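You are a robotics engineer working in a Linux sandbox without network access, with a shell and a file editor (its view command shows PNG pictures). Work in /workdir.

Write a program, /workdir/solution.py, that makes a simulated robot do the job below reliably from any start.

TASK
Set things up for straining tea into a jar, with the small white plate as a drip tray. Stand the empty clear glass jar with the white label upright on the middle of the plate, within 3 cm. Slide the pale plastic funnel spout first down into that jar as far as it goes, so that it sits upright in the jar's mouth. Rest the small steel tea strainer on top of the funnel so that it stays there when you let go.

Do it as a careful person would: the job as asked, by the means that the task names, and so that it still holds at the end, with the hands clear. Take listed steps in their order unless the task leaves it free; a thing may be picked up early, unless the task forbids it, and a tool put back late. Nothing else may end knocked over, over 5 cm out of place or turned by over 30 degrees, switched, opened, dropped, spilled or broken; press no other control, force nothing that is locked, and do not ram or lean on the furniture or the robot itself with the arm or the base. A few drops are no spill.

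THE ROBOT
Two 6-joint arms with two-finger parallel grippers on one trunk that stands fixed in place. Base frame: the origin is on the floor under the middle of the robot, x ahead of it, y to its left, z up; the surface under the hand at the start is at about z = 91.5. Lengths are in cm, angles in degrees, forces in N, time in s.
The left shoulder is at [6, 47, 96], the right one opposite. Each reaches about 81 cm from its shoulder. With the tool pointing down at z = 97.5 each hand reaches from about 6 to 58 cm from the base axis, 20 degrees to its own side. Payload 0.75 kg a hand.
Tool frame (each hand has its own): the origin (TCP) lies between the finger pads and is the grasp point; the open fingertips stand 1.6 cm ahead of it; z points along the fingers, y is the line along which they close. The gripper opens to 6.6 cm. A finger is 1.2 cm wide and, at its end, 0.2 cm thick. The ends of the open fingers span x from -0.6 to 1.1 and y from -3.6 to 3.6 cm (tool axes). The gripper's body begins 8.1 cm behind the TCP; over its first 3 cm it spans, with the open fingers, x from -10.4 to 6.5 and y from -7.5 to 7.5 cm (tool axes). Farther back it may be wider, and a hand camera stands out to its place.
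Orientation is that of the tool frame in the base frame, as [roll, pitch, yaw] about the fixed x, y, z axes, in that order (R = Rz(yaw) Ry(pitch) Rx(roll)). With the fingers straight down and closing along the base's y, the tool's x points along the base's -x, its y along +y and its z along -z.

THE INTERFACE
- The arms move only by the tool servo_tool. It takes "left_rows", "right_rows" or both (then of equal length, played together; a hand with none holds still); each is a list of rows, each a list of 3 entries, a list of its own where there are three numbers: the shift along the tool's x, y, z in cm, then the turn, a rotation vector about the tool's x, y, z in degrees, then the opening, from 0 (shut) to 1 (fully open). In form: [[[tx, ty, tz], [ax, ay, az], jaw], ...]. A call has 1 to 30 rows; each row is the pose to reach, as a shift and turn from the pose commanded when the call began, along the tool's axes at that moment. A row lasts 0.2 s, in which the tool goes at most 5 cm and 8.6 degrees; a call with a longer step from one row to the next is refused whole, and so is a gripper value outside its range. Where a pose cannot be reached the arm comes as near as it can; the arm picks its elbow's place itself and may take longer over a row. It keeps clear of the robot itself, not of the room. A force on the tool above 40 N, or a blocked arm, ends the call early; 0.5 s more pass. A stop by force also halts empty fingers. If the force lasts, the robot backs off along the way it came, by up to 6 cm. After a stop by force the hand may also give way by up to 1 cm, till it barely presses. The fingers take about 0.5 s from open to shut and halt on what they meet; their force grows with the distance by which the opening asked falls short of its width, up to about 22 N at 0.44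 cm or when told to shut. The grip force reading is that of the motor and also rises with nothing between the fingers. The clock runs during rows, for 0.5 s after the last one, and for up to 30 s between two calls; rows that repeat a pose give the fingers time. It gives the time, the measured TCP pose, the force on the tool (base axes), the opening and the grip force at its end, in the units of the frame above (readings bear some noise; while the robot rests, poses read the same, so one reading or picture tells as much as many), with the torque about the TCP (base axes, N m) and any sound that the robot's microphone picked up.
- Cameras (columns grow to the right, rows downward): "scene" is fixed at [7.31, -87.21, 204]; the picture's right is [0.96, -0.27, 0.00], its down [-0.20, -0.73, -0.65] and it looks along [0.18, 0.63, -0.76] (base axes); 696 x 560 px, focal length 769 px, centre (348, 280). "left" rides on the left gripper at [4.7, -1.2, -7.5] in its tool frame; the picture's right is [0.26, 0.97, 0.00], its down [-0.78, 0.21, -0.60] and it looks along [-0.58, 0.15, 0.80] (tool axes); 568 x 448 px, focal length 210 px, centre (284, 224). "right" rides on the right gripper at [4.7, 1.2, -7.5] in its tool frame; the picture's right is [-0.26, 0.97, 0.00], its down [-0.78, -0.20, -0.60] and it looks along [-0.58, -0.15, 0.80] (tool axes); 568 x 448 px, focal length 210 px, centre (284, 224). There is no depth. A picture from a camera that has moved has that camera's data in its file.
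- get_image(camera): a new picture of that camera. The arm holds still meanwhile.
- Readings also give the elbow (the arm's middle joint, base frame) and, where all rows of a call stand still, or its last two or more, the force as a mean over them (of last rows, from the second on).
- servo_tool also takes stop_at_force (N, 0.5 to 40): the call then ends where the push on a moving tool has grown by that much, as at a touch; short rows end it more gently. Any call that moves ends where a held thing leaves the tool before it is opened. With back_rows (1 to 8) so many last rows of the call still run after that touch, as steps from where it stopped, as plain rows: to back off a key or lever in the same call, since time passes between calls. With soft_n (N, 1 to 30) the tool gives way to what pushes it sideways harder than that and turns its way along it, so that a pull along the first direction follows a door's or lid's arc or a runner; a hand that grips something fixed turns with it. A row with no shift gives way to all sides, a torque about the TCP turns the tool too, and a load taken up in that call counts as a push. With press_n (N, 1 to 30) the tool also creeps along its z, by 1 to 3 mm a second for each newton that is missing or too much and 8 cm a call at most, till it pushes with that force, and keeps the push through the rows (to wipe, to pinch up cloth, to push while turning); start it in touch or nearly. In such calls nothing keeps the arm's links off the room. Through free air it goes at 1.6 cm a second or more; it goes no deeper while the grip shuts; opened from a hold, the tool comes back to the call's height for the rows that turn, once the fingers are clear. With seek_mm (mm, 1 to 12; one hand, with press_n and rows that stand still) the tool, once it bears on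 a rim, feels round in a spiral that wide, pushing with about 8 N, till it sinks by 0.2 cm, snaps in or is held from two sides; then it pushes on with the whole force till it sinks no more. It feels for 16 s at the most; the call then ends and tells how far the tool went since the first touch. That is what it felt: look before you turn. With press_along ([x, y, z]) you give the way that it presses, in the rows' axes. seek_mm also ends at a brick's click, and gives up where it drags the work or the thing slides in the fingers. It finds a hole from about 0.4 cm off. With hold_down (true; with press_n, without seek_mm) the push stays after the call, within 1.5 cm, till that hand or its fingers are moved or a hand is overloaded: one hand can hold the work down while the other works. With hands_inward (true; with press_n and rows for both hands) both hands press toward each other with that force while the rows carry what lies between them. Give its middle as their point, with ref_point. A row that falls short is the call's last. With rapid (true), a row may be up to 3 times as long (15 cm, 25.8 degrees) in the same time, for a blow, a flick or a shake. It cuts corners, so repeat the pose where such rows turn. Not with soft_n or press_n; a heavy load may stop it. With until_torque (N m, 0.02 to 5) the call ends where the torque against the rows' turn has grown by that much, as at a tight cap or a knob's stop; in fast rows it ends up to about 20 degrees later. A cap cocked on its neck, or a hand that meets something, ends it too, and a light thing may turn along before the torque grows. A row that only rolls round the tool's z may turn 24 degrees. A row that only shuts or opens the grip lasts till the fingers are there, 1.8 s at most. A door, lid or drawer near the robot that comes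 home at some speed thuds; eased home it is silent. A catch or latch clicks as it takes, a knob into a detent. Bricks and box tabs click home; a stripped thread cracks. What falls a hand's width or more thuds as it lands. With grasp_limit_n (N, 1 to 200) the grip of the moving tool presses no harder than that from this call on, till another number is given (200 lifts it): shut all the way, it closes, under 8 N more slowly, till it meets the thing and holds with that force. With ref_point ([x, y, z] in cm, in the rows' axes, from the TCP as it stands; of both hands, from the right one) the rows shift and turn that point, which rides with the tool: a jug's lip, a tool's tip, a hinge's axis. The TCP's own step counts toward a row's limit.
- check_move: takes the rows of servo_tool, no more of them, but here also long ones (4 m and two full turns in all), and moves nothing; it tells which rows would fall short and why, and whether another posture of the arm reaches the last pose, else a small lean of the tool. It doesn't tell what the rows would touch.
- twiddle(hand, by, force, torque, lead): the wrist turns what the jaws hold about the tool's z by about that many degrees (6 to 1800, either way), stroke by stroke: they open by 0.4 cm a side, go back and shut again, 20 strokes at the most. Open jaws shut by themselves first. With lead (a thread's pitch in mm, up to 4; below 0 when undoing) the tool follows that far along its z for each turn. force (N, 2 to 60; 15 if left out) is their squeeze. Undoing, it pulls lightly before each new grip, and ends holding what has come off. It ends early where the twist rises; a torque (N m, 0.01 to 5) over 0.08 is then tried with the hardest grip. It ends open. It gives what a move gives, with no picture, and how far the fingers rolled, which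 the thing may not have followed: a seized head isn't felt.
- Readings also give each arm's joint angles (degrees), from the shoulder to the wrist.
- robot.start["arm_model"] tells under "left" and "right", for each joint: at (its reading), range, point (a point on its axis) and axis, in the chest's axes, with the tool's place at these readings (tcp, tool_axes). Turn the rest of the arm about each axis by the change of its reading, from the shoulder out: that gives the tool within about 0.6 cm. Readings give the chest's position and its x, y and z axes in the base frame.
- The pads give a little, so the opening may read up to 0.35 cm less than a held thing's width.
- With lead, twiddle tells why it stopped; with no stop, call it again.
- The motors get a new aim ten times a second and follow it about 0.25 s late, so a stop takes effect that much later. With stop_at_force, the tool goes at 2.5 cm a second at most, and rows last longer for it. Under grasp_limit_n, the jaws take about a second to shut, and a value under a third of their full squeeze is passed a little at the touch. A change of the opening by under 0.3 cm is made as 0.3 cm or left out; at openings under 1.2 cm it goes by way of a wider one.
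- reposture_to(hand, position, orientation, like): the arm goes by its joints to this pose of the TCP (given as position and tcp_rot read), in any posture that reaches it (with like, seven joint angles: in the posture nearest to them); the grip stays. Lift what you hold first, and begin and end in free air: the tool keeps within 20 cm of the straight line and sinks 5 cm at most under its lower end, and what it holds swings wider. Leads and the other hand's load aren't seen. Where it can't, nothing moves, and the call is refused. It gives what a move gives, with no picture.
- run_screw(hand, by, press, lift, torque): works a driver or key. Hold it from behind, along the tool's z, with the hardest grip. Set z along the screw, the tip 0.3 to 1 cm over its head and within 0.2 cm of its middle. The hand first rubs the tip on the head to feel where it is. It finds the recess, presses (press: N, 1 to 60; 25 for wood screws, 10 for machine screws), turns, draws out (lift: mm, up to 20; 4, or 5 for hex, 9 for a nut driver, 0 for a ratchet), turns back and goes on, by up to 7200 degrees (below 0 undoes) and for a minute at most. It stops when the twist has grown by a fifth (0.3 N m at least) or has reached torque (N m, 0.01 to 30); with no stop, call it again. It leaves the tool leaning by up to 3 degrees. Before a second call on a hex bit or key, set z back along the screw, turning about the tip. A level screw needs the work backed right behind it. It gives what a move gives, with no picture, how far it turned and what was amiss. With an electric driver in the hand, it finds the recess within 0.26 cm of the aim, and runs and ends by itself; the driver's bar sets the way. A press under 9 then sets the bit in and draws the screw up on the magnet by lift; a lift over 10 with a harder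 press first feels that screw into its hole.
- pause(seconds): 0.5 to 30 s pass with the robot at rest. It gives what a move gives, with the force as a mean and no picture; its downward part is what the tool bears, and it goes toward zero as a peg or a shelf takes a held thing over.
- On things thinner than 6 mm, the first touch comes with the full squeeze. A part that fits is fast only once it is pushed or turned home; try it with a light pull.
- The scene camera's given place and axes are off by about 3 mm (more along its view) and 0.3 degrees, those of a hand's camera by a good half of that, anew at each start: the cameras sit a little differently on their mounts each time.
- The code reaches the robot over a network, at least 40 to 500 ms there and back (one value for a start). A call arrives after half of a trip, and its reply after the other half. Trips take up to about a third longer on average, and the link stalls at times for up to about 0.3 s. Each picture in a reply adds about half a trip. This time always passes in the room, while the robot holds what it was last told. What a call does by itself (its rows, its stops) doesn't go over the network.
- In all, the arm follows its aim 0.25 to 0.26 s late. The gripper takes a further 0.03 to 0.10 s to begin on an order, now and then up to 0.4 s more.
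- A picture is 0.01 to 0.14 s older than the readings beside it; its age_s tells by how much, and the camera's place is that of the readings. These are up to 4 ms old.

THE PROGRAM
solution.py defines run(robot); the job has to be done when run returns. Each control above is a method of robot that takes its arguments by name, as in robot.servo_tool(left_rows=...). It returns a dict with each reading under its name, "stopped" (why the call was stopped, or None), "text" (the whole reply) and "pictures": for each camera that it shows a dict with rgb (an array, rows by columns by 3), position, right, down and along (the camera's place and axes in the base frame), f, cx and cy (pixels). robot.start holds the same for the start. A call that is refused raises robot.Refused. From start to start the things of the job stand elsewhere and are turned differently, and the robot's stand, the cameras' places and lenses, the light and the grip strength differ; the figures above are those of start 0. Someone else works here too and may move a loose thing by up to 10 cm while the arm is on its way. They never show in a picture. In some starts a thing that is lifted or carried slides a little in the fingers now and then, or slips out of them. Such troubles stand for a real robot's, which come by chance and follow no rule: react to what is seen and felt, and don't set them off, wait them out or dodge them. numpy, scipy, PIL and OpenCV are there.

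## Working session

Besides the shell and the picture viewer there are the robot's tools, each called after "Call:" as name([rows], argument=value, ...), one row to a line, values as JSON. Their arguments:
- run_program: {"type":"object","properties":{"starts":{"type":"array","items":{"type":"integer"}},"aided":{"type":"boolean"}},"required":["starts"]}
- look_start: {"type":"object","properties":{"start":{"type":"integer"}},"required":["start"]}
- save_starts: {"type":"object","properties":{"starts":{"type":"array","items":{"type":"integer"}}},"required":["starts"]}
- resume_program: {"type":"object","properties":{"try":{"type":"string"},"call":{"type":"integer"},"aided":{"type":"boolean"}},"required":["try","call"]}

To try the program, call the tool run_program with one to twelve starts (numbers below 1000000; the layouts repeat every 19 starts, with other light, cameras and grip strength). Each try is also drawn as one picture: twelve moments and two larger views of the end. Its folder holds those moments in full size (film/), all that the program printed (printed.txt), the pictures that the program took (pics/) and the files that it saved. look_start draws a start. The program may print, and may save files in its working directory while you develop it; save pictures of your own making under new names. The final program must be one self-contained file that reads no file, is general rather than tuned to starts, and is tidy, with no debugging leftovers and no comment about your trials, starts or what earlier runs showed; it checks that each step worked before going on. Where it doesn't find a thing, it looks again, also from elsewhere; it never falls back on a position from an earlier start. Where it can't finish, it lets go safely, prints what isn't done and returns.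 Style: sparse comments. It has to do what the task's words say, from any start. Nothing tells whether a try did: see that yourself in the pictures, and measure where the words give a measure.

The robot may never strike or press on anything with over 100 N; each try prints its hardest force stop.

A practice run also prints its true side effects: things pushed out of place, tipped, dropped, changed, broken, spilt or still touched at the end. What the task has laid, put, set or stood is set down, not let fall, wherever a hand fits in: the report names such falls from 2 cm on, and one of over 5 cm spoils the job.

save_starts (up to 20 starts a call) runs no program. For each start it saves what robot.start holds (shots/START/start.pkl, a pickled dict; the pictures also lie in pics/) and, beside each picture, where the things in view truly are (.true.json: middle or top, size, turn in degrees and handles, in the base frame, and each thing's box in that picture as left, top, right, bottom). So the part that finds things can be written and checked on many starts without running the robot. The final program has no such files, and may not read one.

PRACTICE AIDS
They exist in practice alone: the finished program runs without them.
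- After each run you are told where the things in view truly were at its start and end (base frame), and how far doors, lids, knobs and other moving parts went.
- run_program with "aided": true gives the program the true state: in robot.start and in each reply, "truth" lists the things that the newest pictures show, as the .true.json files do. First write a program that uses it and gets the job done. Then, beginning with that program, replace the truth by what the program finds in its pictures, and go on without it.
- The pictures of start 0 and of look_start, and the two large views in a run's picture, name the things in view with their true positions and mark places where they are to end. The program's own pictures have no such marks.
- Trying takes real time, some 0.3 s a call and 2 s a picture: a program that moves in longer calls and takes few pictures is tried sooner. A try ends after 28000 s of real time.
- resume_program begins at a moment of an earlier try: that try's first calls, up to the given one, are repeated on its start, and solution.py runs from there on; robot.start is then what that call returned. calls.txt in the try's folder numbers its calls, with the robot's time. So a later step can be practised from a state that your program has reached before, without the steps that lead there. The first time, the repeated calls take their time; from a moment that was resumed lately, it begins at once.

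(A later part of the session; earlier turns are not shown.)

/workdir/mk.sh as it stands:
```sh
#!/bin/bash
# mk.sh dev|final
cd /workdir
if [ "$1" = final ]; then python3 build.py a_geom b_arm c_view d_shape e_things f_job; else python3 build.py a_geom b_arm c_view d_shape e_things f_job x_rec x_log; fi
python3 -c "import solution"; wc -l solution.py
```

```bash
cd /workdir && ls && ./mk.sh dev && wc -l src/*.py solution.py && cat src/a_geom.py src/b_arm.py
```

```text
__pycache__
build.py
crops.py
dev.py
mk.sh
mont.py
pics
pnp.py
runs
shots
solution.py
src
src_v1
start0
summ.py
t_a.py
t_b.py
t_basket.py
t_feas.py
t_find.py
t_fit.py
t_fric.py
t_level.py
t_mask.py
t_mem.py
t_par.py
t_pic.py
t_plan.py
t_reg.py
t_ring.py
t_shape.py
t_shape2.py
t_tr.py
t_track.py
1146 solution.py
    80 src/a_geom.py
   143 src/b_arm.py
   150 src/c_view.py
   144 src/d_shape.py
   131 src/e_things.py
   411 src/f_job.py
   139 src/x_aided.py
   173 src/x_aided2.py
    31 src/x_collect.py
    33 src/x_head.py
    28 src/x_jt.py
    58 src/x_log.py
    29 src/x_rec.py
  1146 solution.py
  2696 total
from contextlib import suppress
from itertools import product

import cv2
import numpy as np
from scipy.optimize import least_squares
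from scipy.spatial.transform import Rotation

UP = np.array([0.0, 0.0, 1.0])


def unit(v):
    return np.asarray(v, float) / np.linalg.norm(v)


def turn(vec):
    return cv2.Rodrigues(np.radians(np.asarray(vec, float)))[0]


def turn_of(rot):
    return Rotation.from_matrix(rot).as_rotvec(degrees=True)


def heading(deg):
    return np.array([np.cos(np.radians(deg)), np.sin(np.radians(deg)), 0.0])


def bearing(v):
    return np.degrees(np.arctan2(v[1], v[0]))


def wrap(deg, period=360):
    return (deg + period / 2) % period - period / 2


def swing(a, b):
    """Smallest rotation vector that takes direction a to b."""
    axis = np.cross(a, b)
    size = np.linalg.norm(axis)
    return axis / max(size, 1e-9) * np.degrees(np.arctan2(size, np.dot(a, b)))


def pose(place=(0, 0, 0), rot=np.eye(3)):
    out = np.eye(4)
    out[:3, :3], out[:3, 3] = rot, place
    return out


def inverse(frame):
    return pose(-frame[:3, :3].T @ frame[:3, 3], frame[:3, :3].T)


def apply(frame, points):
    return np.asarray(points, float) @ frame[:3, :3].T + frame[:3, 3]


def shifted(frame, by):
    return pose(frame[:3, 3] + by, frame[:3, :3])


def backed(tool, by):
    return shifted(tool, -by * tool[:3, 2])


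def tilt(frame):
    return np.linalg.norm(swing(frame[:3, 2], UP))


def apart(frame, other):
    """Distance between two poses, seen from above."""
    return np.linalg.norm((frame - other)[:2, 3])


def alike(frame, other, within):
    return np.abs((frame - other) * [15, 15, 15, 1]).max() < within


def tool_rot(towards, lean=0.0, spin=0.0):
    """Fingers down, then leaning towards a bearing, then spun about themselves."""
    return turn([0, 0, towards]) @ turn([0, 180 - lean, 0]) @ turn([0, 0, spin])


class Arm:
    """One arm. Poses are true ones: the error of its readings, found by its camera, is allowed for."""

    FRICTION_LAG = np.array([0.15, 0.75, 0.55, 0.1, 0.25, 0.1])
    ERROR = np.array([3, 3, 3, 0.6, 0.6, 0.6])
    BODY = [(0, 0, -11.5, 4), (0, 0, -17, 4), (0, 5, -10.5, 2.8), (0, -5, -10.5, 2.8), (5, 0, -10, 3), (-5, 0, -11.5, 3), (-10, 0, -12, 3.2)]

    def __init__(self, robot, side):
        self.robot, self.side = robot, side
        model = robot.start["arm_model"][side]
        points = np.array(model["point"])
        self.shoulder = points[1] + robot.start["chest position"]
        self.upper = np.linalg.norm(points[3] - points[1])
        self.fore = np.linalg.norm(points[5] - points[3])
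        self.hand = np.linalg.norm(model["tcp"] - points[5])
        self.jaw, self.error, self.lag, self.checked = 1.0, np.zeros(6), np.zeros(6), np.eye(4)
        self.take(robot.start)

    def take(self, reply):
        rot = Rotation.from_euler("xyz", reply[self.side + "_tcp_rot"], degrees=True)
        self.read = pose(reply[self.side + "_position"], rot.as_matrix())
        self.base, self.reply = self.read, reply
        self.sense(reply)

    def sense(self, reply):
        self.opening = reply[self.side + "_opening"]

    @property
    def tool(self):
        return nudged(self.read, self.error, self.read[:3, 3])

    @property
    def doubt(self):
        """How far the error may have changed since the camera last found it."""
        step = inverse(self.checked) @ self.read
        return self.ERROR * min(1, 0.15 + np.linalg.norm(step[:3, 3]) / 40 + np.linalg.norm(turn_of(step[:3, :3])) / 130)

    def as_read(self, tool):
        return nudged(tool, -self.error, tool[:3, 3])

    def to_wrist(self, tool):
        return tool[:3, 3] - self.hand * tool[:3, 2] - self.shoulder

    def joints(self, tool):
        to_wrist = self.to_wrist(tool)
        span = min(np.linalg.norm(to_wrist), self.upper + self.fore - 0.01)
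        rise = np.degrees(np.arctan2(np.hypot(*to_wrist[:2]), to_wrist[2]))
        upper = rise - np.degrees(np.arccos((span ** 2 + self.upper ** 2 - self.fore ** 2) / (2 * span * self.upper)))
        fore = rise + np.degrees(np.arccos((span ** 2 + self.fore ** 2 - self.upper ** 2) / (2 * span * self.fore)))
        local = turn([0, -fore, 0]) @ turn([0, 0, -bearing(to_wrist)]) @ tool[:3, :3]
        bend = np.degrees(np.arccos(np.clip(local[2, 2], -1, 1)))
        return np.array([bearing(to_wrist), upper, fore - upper, bearing(local[:, 2]), bend, bearing(local[2] * [-1, 1, 0])])

    def links(self, joints):
        """The elbow's and the wrist's place, and the tool's pose."""
        rot = turn(UP * joints[0]) @ turn([0, joints[1], 0])
        elbow = self.shoulder + self.upper * rot[:, 2]
        rot = rot @ turn([0, joints[2], 0])
        wrist = elbow + self.fore * rot[:, 2]
        rot = rot @ turn(UP * joints[3]) @ turn([0, joints[4], 0]) @ turn(UP * joints[5])
        return elbow, wrist, pose(wrist + self.hand * rot[:, 2], rot)

    def balls(self, tool):
        """Balls that fill the hand at this pose, the fingertips first: place and radius."""
        half = 3.3 * self.jaw
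        fingers = [(0, side * (half + out), z, radius) for out, z, radius in ((0.1, 1.1, 0.5), (0.9, -1.7, 1.2), (2, -5.5, 2.4)) for side in (1, -1)]
        local = np.array(fingers + self.BODY)
        return np.c_[apply(tool, local[:, :3]), local[:, 3]]

    def bulk(self):
        """Balls that fill the whole arm as it stands."""
        elbow, wrist, _ = self.links(self.joints(self.read))
        along = np.vstack([np.linspace(self.shoulder, elbow, 8), np.linspace(elbow, wrist, 8)])
        return np.vstack([self.balls(self.tool), np.c_[along, np.full(len(along), 4.0)]])

    def slack(self, tool):
        """How far a pose is from the nearest limit, roughly in cm; below zero it is out of reach."""
        tool = self.as_read(tool)
        _, _, elbow, roll, bend, spin = self.joints(tool)
        spare = self.upper + self.fore - 0.8 - np.linalg.norm(self.to_wrist(tool))
        return min(spare, min(135 - elbow, 124 - bend, bend - 18, 171 - abs(spin), 120 - abs(roll)) / 4)

    def short_of(self, tool, back):
        """A pose behind this one, leaning towards the shoulder as far as the wrist needs."""
        axis = heading(bearing(self.to_wrist(tool)) - 90)
        options = [backed(pose(tool[:3, 3], turn(axis * lean) @ tool[:3, :3]), back) for lean in range(0, 30, 3)]
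        return max(options, key=lambda option: min(self.slack(option), 1.2))

    def between(self, start, goal, speed):
        """Poses along a straight line, turning about the vertical the way that the wrist allows."""
        change = goal[:3, :3] @ start[:3, :3].T
        tip = swing(change.T @ UP, UP)
        yaw = turn_of(change @ turn(tip).T)[2]
        shift = goal[:3, 3] - start[:3, 3]
        options = []
        for angle in (yaw, yaw - np.copysign(360, yaw)):
            count = int(max(np.linalg.norm(shift) / speed, (abs(angle) + np.linalg.norm(tip)) / min(3 * speed, 6))) + 1
            path = [pose(start[:3, 3] + shift * t, turn(UP * angle * t) @ turn(tip * t) @ start[:3, :3])
                    for t in np.arange(1, count + 1) / count]
            jump = np.abs(np.diff([self.joints(self.as_read(p))[5] for p in [start] + path])).max()
            if jump < 90:
                return path
            options.append((jump, path))
        return min(options, key=lambda option: option[0])[1]

    def play(self, path, touching=False, **options):
        """Follows the poses, leading each joint by what friction holds it back."""
        last = self.joints(self.base)
        base, lag, aims = self.base, self.lag, []
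        for tool in self.between(nudged(base, self.error, base[:3, 3]), path[0], 4.6) + path[1:]:
            tool = self.as_read(tool)
            now = self.joints(tool)
            lag = np.clip(lag + np.clip(3 * wrap(now - last), -0.8, 0.8), -self.FRICTION_LAG, self.FRICTION_LAG)
            aims.append(self.links(now + lag - self.lag)[2] @ inverse(self.links(now)[2]) @ tool)
            last = now
        for first in range(0, len(aims), 30):
            steps = [inverse(base) @ aim for aim in aims[first:first + 30]]
            rows = [[s[:3, 3].tolist(), turn_of(s[:3, :3]).tolist(), float(self.jaw)] for s in steps]
            self.take(self.robot.servo_tool(**{self.side + "_rows": rows}, **options))
            if self.reply["stopped"] or "out of reach" in self.reply["text"]:
                self.lag = np.zeros(6)
                return False
            base = base @ steps[-1]
        if touching:
            self.base = tool
        self.lag = np.clip(lag + wrap(last - self.joints(self.base)), -self.FRICTION_LAG, self.FRICTION_LAG)
        return True

    def go(self, *goals, speed=3.0, within=None, **options):
        path, last = [], self.tool
        for goal in goals:
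            path += self.between(last, goal, speed)
            last = goal
        done, before = self.play(path + [last], **options), np.inf
        while done and within and within < (miss := np.linalg.norm((self.tool - last)[:3, 3])) < 0.8 * before:
            done, before = self.play(self.between(self.tool, last, min(speed, 1.0)) + [last], **options), miss
        return done

    def grip(self, jaw, **options):
        self.jaw = jaw
        return self.play([self.tool] * 3, **options)
```

```bash
cd /workdir && cat src/c_view.py src/d_shape.py
```

```text
COUNTER = 91.0
# Outlines of the fingers in the left hand's picture, shut and open, for a focal length of 210 px.
FINGERS = np.array([
    [[[-99, 180], [140, 183], [205, 188], [288, 170], [252, 320], [230, 460], [-99, 460]],
     [[660, 300], [470, 256], [385, 243], [288, 177], [282, 370], [298, 460], [660, 460]]],
    [[[-99, 152], [60, 160], [130, 160], [219, 157], [125, 350], [35, 460], [-99, 460]],
     [[660, 280], [560, 274], [460, 258], [345, 189], [382, 395], [428, 460], [660, 460]]]]) - [284, 224]


class View:
    """A picture with its camera's pose."""

    def __init__(self, picture, pivot=None, change=np.zeros(6)):
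        self.rgb = np.asarray(picture["rgb"])
        axes = np.array([picture["right"], picture["down"], picture["along"]]).T
        self.read = pose(picture["position"], Rotation.from_matrix(axes).as_matrix())
        self.pivot = self.read[:3, 3] if pivot is None else pivot
        self.correct(change)
        self.f, self.centre = picture["f"], np.array([picture["cx"], picture["cy"]]) - 0.5
        self.log = np.log(self.rgb.astype(np.float32) + 6)
        self.grey = self.log.mean(axis=2)
        self.free, self.maps, self.sure = np.ones(self.grey.shape, np.float32), {}, True

    def correct(self, change):
        self.change, self.frame = change, nudged(self.read, change, self.pivot)

    def hide_fingers(self, side, opening):
        outlines = FINGERS[0] + (FINGERS[1] - FINGERS[0]) * opening / 6.6
        outlines = list((outlines * [1 if side == "left" else -1, 1] * self.f / 210 + self.centre).astype(np.int32))
        for outline in outlines:
            cv2.fillPoly(self.free, [outline], 0)
        cv2.polylines(self.free, outlines, True, 0, 14)

    def hide_balls(self, balls):
        depths = (balls[:, :3] - self.frame[:3, 3]) @ self.frame[:3, 2]
        for pixel, radius, depth in zip(self.pixels(balls[:, :3]), balls[:, 3], depths):
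            if depth > 2 * radius:
                cv2.circle(self.free, (int(pixel[0]), int(pixel[1])), int(radius * self.f / depth), 0, -1)

    def pixels(self, points):
        local = (points - self.frame[:3, 3]) @ self.frame[:3, :3]
        return local[..., :2] / np.maximum(local[..., 2:], 0.05) * self.f + self.centre

    def ground(self, pixels, change):
        """Where the pixels would lie on the counter with this correction of the pose."""
        frame = nudged(self.read, change, self.pivot)
        rays = np.c_[(pixels - self.centre) / self.f, np.ones(len(pixels))] @ frame[:3, :3].T
        return frame[:3, 3] + rays * (frame[2, 3] - COUNTER) / np.maximum(-rays[:, 2:], 0.05)

    def edges(self, colour, level):
        """Per pixel: the doubled direction of any edge, and the direction in which the colour grows."""
        if (colour, level) not in self.maps:
            self.maps = dict(list(self.maps.items())[-2:])
            sigma = 0.7 * 2 ** (level / 2)
            gx, gy = slopes(self.log, 0.8)
            lines = np.dstack([(gx * gx - gy * gy).mean(axis=2), (2 * gx * gy).mean(axis=2)])
            lines *= (self.free / ((gx * gx + gy * gy).mean(axis=2) + 0.02 ** 2))[..., None]
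            steps = np.dstack(slopes(self.log @ np.float32(colour), 1.0)) * self.free[..., None]
            steps = blur(steps / np.sqrt(1 + (steps ** 2).sum(axis=2, keepdims=True)), sigma) * 2.5 * np.hypot(sigma, 1)
            steps /= np.sqrt(0.5 + (steps ** 2).sum(axis=2, keepdims=True))
            self.maps[colour, level] = np.dstack([blur(lines, sigma) * (1 + (sigma / 1.6) ** 2) ** 0.4, steps, self.free]).astype(np.float32)
        return self.maps[colour, level]

    def plan(self, image, corner, size, step, height=COUNTER):
        """The image as seen from straight above on a level plane: columns along x, rows along y."""
        rot, place = self.frame[:3, :3], self.frame[:3, 3]
        grid = np.array([[step, 0, corner[0]], [0, step, corner[1]], [0, 0, height]]) - np.outer(place, UP)
        lens = np.array([[self.f, 0, self.centre[0]], [0, self.f, self.centre[1]], [0, 0, 1]])
        warp = lens @ rot.T @ grid
        out = cv2.warpPerspective(image, warp, size, flags=cv2.INTER_LINEAR | cv2.WARP_INVERSE_MAP)
        out[np.add.outer(np.arange(size[1]) * warp[2, 1], np.arange(size[0]) * warp[2, 0]) + warp[2, 2] < 1] = 0
        return out


def blur(image, sigma):
    return cv2.GaussianBlur(image, (0, 0), sigma)


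def slopes(image, sigma):
    soft = blur(image, sigma)
    return cv2.Scharr(soft, -1, 1, 0) / 32, cv2.Scharr(soft, -1, 0, 1) / 32


MAP_CORNER, MAP_STEP, MAP_SIZE = np.array([10.0, -60.0]), 0.16, (440, 780)


def grain(view):
    """The fine pattern of the counter from above, and where it was seen."""
    fine = view.plan(view.grey, MAP_CORNER - MAP_STEP / 4, tuple(2 * n for n in MAP_SIZE), MAP_STEP / 2)
    flat = cv2.resize(fine, MAP_SIZE, interpolation=cv2.INTER_AREA)
    detail = blur(flat, 0.9) - blur(flat, 3.5)
    return detail / np.sqrt(blur(detail ** 2, 5) + 2e-5), view.plan(view.free, MAP_CORNER, MAP_SIZE, MAP_STEP) > 0.99


def match_grain(view, reference, reach, half=14, least=0.4):
    """Pairs of a pixel in the view and the point of the counter that it shows."""
    pattern, seen = grain(view)
    seen = cv2.erode(seen.astype(np.uint8), np.ones((2 * half + 1, 2 * half + 1), np.uint8))
    edge, pairs = half + reach, []
    for row in range(edge, MAP_SIZE[1] - edge, 12):
        for col in range(edge, MAP_SIZE[0] - edge, 12):
            point = np.r_[MAP_CORNER + MAP_STEP * np.array([col, row]), COUNTER]
            ray = view.frame[:3, 3] - point
            if not seen[row, col] or ray @ ray / ray[2] > 110:
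                continue
            fit = cv2.matchTemplate(reference[row - edge:row + edge + 1, col - edge:col + edge + 1],
                                    pattern[row - half:row + half + 1, col - half:col + half + 1], cv2.TM_CCOEFF_NORMED)
            _, top, _, (i, j) = cv2.minMaxLoc(fit)
            if top < least or min(i, j) == 0 or max(i, j) == 2 * reach:
                continue
            sides = np.array([[fit[j, i - 1], fit[j, i + 1]], [fit[j - 1, i], fit[j + 1, i]]])
            bow = 2 * top - sides.sum(axis=1)
            if bow.min() > 0.02:
                offset = np.array([i, j]) - reach + (sides[:, 1] - sides[:, 0]) / (2 * bow)
                pairs.append(np.r_[point, point + np.r_[offset * MAP_STEP, 0]])
    pairs = np.array(pairs).reshape(-1, 6)
    return view.pixels(pairs[:, :3]), pairs[:, 3:]


def nudged(frame, change, about):
    """The frame turned about a point by change[:3] and shifted by change[3:]."""
    rot = turn(change[:3])
    return pose(about + rot @ (frame[:3, 3] - about) + change[3:], rot @ frame[:3, :3])


def locate_camera(view, reference, doubt):
    """Corrects a hand view's pose by the counter's pattern. Gives the number of matches that agree."""
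    prior = view.change
    for reach, slack in ((34, 0.6), (8, 0.3), (4, 0.2)):
        pixels, points = match_grain(view, reference, reach)
        if len(points) < 6:
            return 0

        def misses(change):
            return (view.ground(pixels, change) - points)[:, :2]

        now = misses(prior)
        slope = np.stack([(misses(prior + d) - now) / 0.01 for d in np.eye(6) * 0.01], axis=2)
        picks = np.random.default_rng(0).integers(len(points), size=(300, 3))
        rows = slope[picks].reshape(-1, 6, 6) / (slack / 3)
        normal = rows.transpose(0, 2, 1) @ rows + np.diag(doubt ** -2)
        steps = np.linalg.solve(normal, -rows.transpose(0, 2, 1) @ now[picks].reshape(-1, 6, 1) / (slack / 3))[..., 0]
        gaps = np.linalg.norm(now + np.einsum("nij,kj->kni", slope, steps), axis=2)
        best = np.argmax(np.clip(1 - (gaps / slack) ** 2, 0, 1).sum(axis=1) - 0.1 * ((steps / doubt) ** 2).sum(axis=1))
        good = gaps[best] < slack
        view.correct(least_squares(lambda c: np.r_[misses(c)[good].ravel() / slack, (c - prior) / doubt],
                                   prior + steps[best], loss="soft_l1", f_scale=0.7).x)
    return int(good.sum())


def rounded(angle, power):
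    """Points of a unit circle (power 2) or rounded square, and their outward normals."""
    way = np.stack([np.cos(angle), np.sin(angle)], axis=-1)
    normal = np.sign(way) * np.abs(way) ** (power - 1)
    return way / ((np.abs(way) ** power).sum(axis=-1, keepdims=True)) ** (1 / power), normal / np.linalg.norm(normal, axis=-1, keepdims=True)


class Shape:
    """What a thing shows in a picture: the outline and creases of a turned body, and wires.

    The profile lists radius, height and the strength of the crease there, from the foot up.
    The colour weighs the logarithms of red, green and blue so that the thing stands out by about 1.
    """

    def __init__(self, profile, colour, chance, power=2.0, wires=(), spacing=0.9, clear=False, length=0, core=None):
        profile = np.array(profile, float)
        self.colour, self.chance, self.power, self.clear = colour, chance, float(power), clear
        self.core = core
        self.middle = UP * np.average(profile[:, 1], weights=profile[:, 0] ** 4)
        runs = np.diff(np.vstack([[0, profile[0, 1]], profile[:, :2], [0, profile[-1, 1]]]), axis=0)
        rings, sides = [], []
        for (radius, z, crease), below, above in zip(profile, runs, runs[1:]):
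            count = int(2 * np.pi * radius / spacing)
            for point, out in zip(*rounded((np.arange(count) + z) * 2 * np.pi / max(count, 1), power)):
                rings.append([*point * radius, z, -out[1], out[0], 0, *out * below[1], -below[0], *out * above[1], -above[0], crease])
        for start, run in zip(profile[:-1, :2], runs[1:-1]):
            count = int(np.linalg.norm(run) / spacing + 0.5)
            sides += [[*(start + run * (k + 0.5) / count), run[0] / run[1], side] for k in range(count) for side in (1, -1)]
        for wire in wires:
            for start, run in zip(wire, np.diff(wire, axis=0)):
                count = int(np.linalg.norm(run) / spacing) + 1
                rings += [[*(start + run * (k + 0.5) / count), *run, 0, 0, 0, 0, 0, 0, -1] for k in range(count)]
        self.ends = np.array([[0, 0, profile[0, 1], 1], [-length, 0, profile[-1, 1], 1]])
        self.rings, self.sides = np.float32(rings), np.float32(sides).reshape(-1, 4)

    def gap(self, frames, other):
        """How far the thing's two ends lie apart between poses."""
        return np.linalg.norm((frames - other)[..., :3, :] @ self.ends.T, axis=-2).max(axis=-1)

    def curves(self, eyes, stride=1):
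        """For each place of the eye: points, tangents, their weights as lines, and as borders of the colour."""
        rings, sides = self.rings[::stride], self.sides[::stride]
        points, crease = rings[:, :3], rings[:, 12]
        below, above = (np.float32(eyes @ n.T > (n * points).sum(axis=1)) for n in (rings[:, 6:9], rings[:, 9:12]))
        line = np.maximum(np.abs(above - below), np.abs(crease) * (self.clear | (crease < 0) | (above + below > 0)))
        radius, z, slope, side = sides.T
        grazing = (radius + slope * (eyes[:, 2:] - z)) / np.hypot(eyes[:, :1], eyes[:, 1:2])
        angle = np.arctan2(eyes[:, 1:2], eyes[:, :1]) + side * np.arccos(np.clip(grazing, -1, 1))
        across = rounded(angle, self.power / (self.power - 1))[0]
        across = np.sign(across) * np.abs(across) ** (1 / (self.power - 1))
        ones, there = np.ones_like(angle), np.float32(np.abs(grazing) < 1)
        fixed = np.broadcast_to(rings[:, :6], (len(eyes), len(rings), 6))
        moving = np.dstack([across * radius[:, None], z * ones, across * slope[:, None], ones])
        both = np.concatenate([fixed, moving], axis=1)
        return both[..., :3], both[..., 3:], np.hstack([line, there]), np.hstack([above - below, there * side])

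    def support(self, view, frames, sigma, stride=1):
        """How well the view bears out each pose: 0 for chance, about 1 for a clear and whole outline."""
        local = np.float32(inverse(view.frame) @ frames)
        back, origin = local[:, :3, :3].transpose(0, 2, 1), local[:, :3, 3]
        points, tangents, line, border = self.curves(-(back @ origin[..., None])[..., 0], stride)
        x, y, z = np.moveaxis(points @ back + origin[:, None], 2, 0)
        tx, ty, tz = np.moveaxis(tangents @ back, 2, 0)
        nx, ny = ty * z - y * tz, x * tz - tx * z
        size = np.hypot(nx, ny) + 1e-6
        nx, ny = nx / size, ny / size
        scale = np.float32(view.f) / np.maximum(z, 1e-3)
        distance = np.median(np.linalg.norm(self.middle @ back + origin, axis=1))
        level = int(np.clip(np.round(2 * np.log2(sigma * view.f / distance / 0.7)), 0, 8))
        u, v = np.float32(view.centre)[:, None, None] + [x * scale, y * scale]
        seen = cv2.remap(view.edges(self.colour, level), u, v, cv2.INTER_LINEAR) * (z > 1)[..., None]
        lines = line * (seen[..., 0] * (nx * nx - ny * ny) + seen[..., 1] * 2 * nx * ny)
        borders = border * (seen[..., 2] * nx + seen[..., 3] * ny)
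        return (lines + borders - self.chance * line * seen[..., 4]).sum(axis=1) / (line.sum(axis=1) + 1e-6)

    def score(self, views, frames, sigma, stride=1):
        parts = np.array_split(frames, len(frames) // 1000 + 1)
        return np.concatenate([sum(self.support(view, part, sigma, stride) for view in views) for part in parts])


def mirrored(wire):
    wire = np.array(wire, float)
    return np.vstack([wire, wire[::-1][1:] * [1, -1, 1]])


PLATE = Shape([(9.95, 2.05, -1)], (0.5, 0.5, 0.5), 0.45, spacing=0.7)
JAR = Shape([(3.9, 0, 0.2), (4.15, 0.45, 0), (4.1, 8.9, 0.5), (3.7, 10.1, 0), (3.45, 11.45, 0.7)], (-7.0, 10.0, -7.0), 0.35, power=3.3, clear=True,
            wires=[np.c_[3.17 * rounded(np.linspace(0, 2 * np.pi, 17), 3.3)[0], np.full(17, 10.6)]], spacing=1.0)
FUNNEL = Shape([(0.35, -13.6, 0), (0.85, -7, 0), (4.7, -0.75, 0), (4.78, 0, -1)], (-6.0, 0.0, 6.0), 0.45, spacing=0.6)
STRAINER = Shape([(1.5, -3.55, 0), (2.75, -2.2, 0), (3.35, 0, -1)], (0.0, 0.0, 0.0), 0.3, spacing=0.5, length=14, core=Shape([(3.35, 0, -1)], (0.0, 0.0, 0.0), 0.3, spacing=0.3),
                 wires=[mirrored([(-3.2, 0.95, -0.1), (-5, 0.62, -0.1), (-13.4, 0.8, -0.1), (-14, 0.55, -0.1), (-14.1, 0, -0.1)]),
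                        mirrored([(3.25, 0.8, -0.1), (4.5, 0.6, -0.1), (4.75, 0, -0.1)])])


def spread(frames, changes, about):
    """Poses turned about a point of the thing by changes[:, :3] and shifted by changes[:, 3:]."""
    rots = Rotation.from_rotvec(changes[:, :3], degrees=True).as_matrix()
    out = np.array(np.broadcast_to(frames, (len(changes), 4, 4)))
    pivot = out[:, :3, :3] @ about + out[:, :3, 3]
    out[:, :3, :3] = rots @ out[:, :3, :3]
    out[:, :3, 3] = pivot + changes[:, 3:] - out[:, :3, :3] @ about
    return out


def refine(shape, views, frame, freedom, sigmas=(0.4, 0.25, 0.15, 0.08, 0.04), about=None, hold=0.0, count=240):
    """Best pose near the given one. Freedom gives the likely size of each turn and shift."""
    about = shape.middle if about is None else np.array(about, float)
    rng, freedom = np.random.default_rng(0), np.array(freedom, float)
    mean, cover = np.zeros(6), np.eye(6)
    for sigma in np.repeat(sigmas, 3):
        tries = rng.multivariate_normal(mean, cover, count) * (freedom > 0)
        scores = shape.score(views, spread(frame, tries * freedom, about), sigma) - hold * (tries ** 2).sum(axis=1)
        best = tries[np.argsort(-scores)[:count // 10]]
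        cover = 0.25 * cover + 0.9 * (best - mean).T @ (best - mean) / len(best)
        mean = best.mean(axis=0)
    found = spread(frame, mean[None] * freedom, about)
    return found[0], shape.score(views, found, 0.1)[0]


def scatter(rest, headings, near, reach):
    """The resting pose all over the counter within reach of a place, turned to each heading."""
    places = np.mgrid[22:62:0.7, -42:48:0.7].reshape(2, -1).T
    places = places[np.linalg.norm(places - near[:2], axis=1) < reach]
    frames = np.tile([pose(rot=turn(UP * angle)) @ rest for angle in headings], (len(places), 1, 1, 1))
    frames[:, :, :2, 3] += places[:, None]
    return frames.reshape(-1, 4, 4)


def peaks(shape, views, frames, freedom, count=5):
    """The few most likely poses near any of the given ones, with their scores."""
    rng = np.random.default_rng(0)
    frames = np.repeat(frames[np.argsort(-(shape.core or shape).score(views, frames, 0.3, 3))[:300]], 16, axis=0)
    changes = rng.normal(size=(len(frames), 6)) * freedom
    if shape.core:
        frames, changes = np.tile(frames, (4, 1, 1)), np.tile(changes, (4, 1))
        changes[:, 2] = rng.uniform(-25, 25, len(frames))
    tries = spread(frames, changes, shape.middle)
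    frames, found = tries[np.argsort(-shape.score(views, tries, 0.2, 2))], []
    while len(frames) and len(found) < count:
        found.append(refine(shape, views, frames[0], freedom, sigmas=(0.2, 0.1, 0.05), count=150))
        frames = frames[shape.gap(frames, frames[0]) > 2]
    return found
```

```bash
cd /workdir && cat src/e_things.py
```

```text
PLATE_FLOOR, FUNNEL_SEAT, STRAINER_PITCH = 0.6, 14.8, -14.5


class Thing:
    """One of the job's things, with its pose as last seen.

    Drums (x, low z, high z, radius) enclose it. Rests are the ways it can lie on the counter, the usual one first,
    each with the headings that look different. Grips give a cost and the tool's pose in the thing's frame.
    Ways give a cost and the poses that lead to its place on a target.
    """

    symmetry, doubt = 3, (0, 0, 0, 0.35, 0.35, 0.1)

    def __init__(self):
        self.pose, self.home, self.lost = None, None, False

    @property
    def askew(self):
        """Degrees by which it leans from its usual rest."""
        return 0 if self.pose is None else np.linalg.norm(swing(self.pose[2, :3], self.rests[0][0][2, :3]))

    @property
    def freedom(self):
        return np.maximum(self.doubt, (2, 2, 2, 0, 0, 0.25)) if self.askew > 6 else np.array(self.doubt)

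    def found(self, frame):
        """Of the poses that look alike, keeps the one that is turned least."""
        if self.pose is None:
            self.pose = self.home = frame
        twins = [frame @ pose(rot=turn(UP * angle)) for angle in range(0, 360, self.symmetry)]
        self.pose, self.lost = max(twins, key=lambda one: (one * self.pose)[:3, :3].sum()), False

    def room(self, balls):
        local = apply(inverse(self.pose), balls[:, :3])
        x, low, high, radius = np.array(self.drums, float).T[:, :, None]
        out = np.array([np.hypot(local[:, 0] - x, local[:, 1]) - radius, np.maximum(low - local[:, 2], local[:, 2] - high)])
        return (np.linalg.norm(np.maximum(out, 0), axis=0) + np.minimum(out.max(axis=0), 0) - balls[:, 3]).min()

    def balls(self, frame):
        points = apply(frame, self.shape.rings[::2, :3])
        return np.c_[points, np.zeros(len(points))]


class Plate(Thing):
    name, shape, drums = "plate", PLATE, [(0, 0, 2, 10)]
    rests = [(pose(UP * COUNTER), [0])]


class Tumbler(Thing):
    drums = [(0, 0, 9.2, 4)]


class Jar(Thing):
    name, shape, drums = "jar", JAR, [(0, 0, 11.4, 4.7)]
    rests = [(pose(UP * COUNTER), (0, 30, 60)), (pose(UP * (COUNTER + 4.15), turn([0, 90, 0])), range(0, 360, 20))]
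    symmetry, doubt = 90, (0, 0, 10, 0.35, 0.35, 0.15)
    jaw, widths = 0.42, (0.15, 1.2)

    @property
    def lift(self):
        return 3.1 + self.askew / 12

    def grips(self):
        """The neck's wall between the fingers, which point outward as the shoulder below it does."""
        for wall, side, lean in product(range(0, 360, 90), (90, -90), (10, 20, 30, 40, 48, 56)):
            place = 3.4 * heading(wall) + 11.1 * UP - 0.9 * np.sin(np.radians(lean)) * heading(wall + side)
            yield 0.03 * lean + 0.4 * (side < 0), pose(place, turn(15 * heading(wall - 90)) @ tool_rot(wall + side, lean))

    def ways(self, plate, arm):
        for yaw in range(0, 360, 10):
            yield 0, [pose(plate[:3, 3] + UP * (PLATE_FLOOR + z), turn(UP * yaw)) for z in (2.5, -0.3)]


class Funnel(Thing):
    name, shape, drums = "funnel", FUNNEL, [(0, -3, 0, 4.8), (0, -6, -3, 3), (0, -13.6, -6, 1.2)]
    rests = [(pose(UP * (COUNTER + 14.8)), [0]), (pose(UP * (COUNTER + 4.55), turn([0, 71.6, 0])), range(0, 360, 20))]
    jaw, widths, lift = 0.5, (0.12, 1.3), 10

    def grips(self):
        """The rim between the fingers, which point inward as the cone does."""
        for towards, side, lean in product(range(0, 360, 20), (-90, 90), (10, 20, 30) if self.askew < 30 else range(-45, 50, 15)):
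            rot = tool_rot(towards, 20, side) @ turn([0, -lean, 0])
            yield 0.05 * abs(lean) + 0.1 * (side > 0), pose(-4.55 * heading(towards) - 0.45 * UP, rot)

    def ways(self, jar, arm):
        """The spout may enter aslant, which needs less reach."""
        mouth = apply(jar, 11.4 * UP)
        axis = heading(bearing(mouth - arm.shoulder) - 90)
        for yaw, slant in product(range(0, 360, 15), (0, 10, 20, 30)):
            stages = ((slant, 15.4), (slant * 0.7, 10), (0, 5.6), (0, FUNNEL_SEAT - 11.4))
            yield 0.02 * slant, [pose(mouth, turn(axis * angle)) @ pose(UP * z, turn(UP * yaw)) for angle, z in stages]


class Strainer(Thing):
    name, shape = "strainer", STRAINER
    drums = [(0, -3.6, 0.2, 3.5)] + [(x, -0.3, 0.2, 1.5) for x in (4, -5, -7.5, -10, -12.8)]
    rests = [(pose(UP * (COUNTER + z), turn(angles)), range(0, 360, 45)) for z, angles in ((3.7, [0, STRAINER_PITCH, 0]), (0.1, [180, 0, 0]))]
    symmetry, doubt = 360, (0, 0, 3, 0.35, 0.35, 0.1)
    jaw, widths, lift = 0.7, (1.0, 2.2), 4

    def grips(self):
        """Across the handle. Upside down it lies flat, and only the very fingertips get at it."""
        for lean in (10, 20, 30, 40, 50):
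            if self.askew < 90:
                yield 0.02 * lean, pose([-7, 0, 0.5], tool_rot(0, lean + STRAINER_PITCH))
            else:
                yield 0.04 * abs(lean - 40), backed(pose([-7, 0, 0], tool_rot(0, 180 - lean, 180)), 1.5)

    def ways(self, funnel, arm):
        """Level, the basket inside the funnel, the hook and the handle across its rim."""
        for yaw, slant in product(range(0, 360, 10), (0, 10, 20)):
            stages = ((0.3, 5.2, 2 - slant), (0.7, 1.5, 2 - slant / 4), (0.85, 0.1, 2))
            yield 0.02 * slant, [pose(funnel[:3, 3] + UP * z + forward * heading(yaw), turn(UP * yaw) @ turn([0, pitch, 0]))
                                 for forward, z, pitch in stages]

    def ways_down(self, grip, spots):
        """The tool's poses that lay it right way up. If it has swung in the fingers, the counter turns it back."""
        lean = np.degrees(np.arctan2(grip[0, 2], -grip[2, 2]))
        excess = max(wrap(lean - 100) + 100 - STRAINER_PITCH - 30, 0)
        droop = min(max(excess / 2, excess - 35), 85)
        hinge = apply(grip, 0.5 * UP)
        for spot, turned in product(spots, (0, 20, -20, 180, 160, 200)):
            yaw = bearing(spot[:3, 0]) + turned
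            hook, tools = apply(spot, [-4.7, 0, 0]) + 9.3 * heading(yaw), []
            for done in np.linspace(0, 1, 8):
                frame = pose(hook, turn(UP * yaw) @ turn([0, STRAINER_PITCH + droop * (1 - done), 0])) @ pose([-4.75, 0, 0])
                frame = shifted(frame, UP * (COUNTER - self.balls(frame)[:, 2].min()))
                tools.append(frame @ pose(hinge, turn([0, excess * done, 0])) @ pose(-hinge) @ grip)
            yield frame, tools
```

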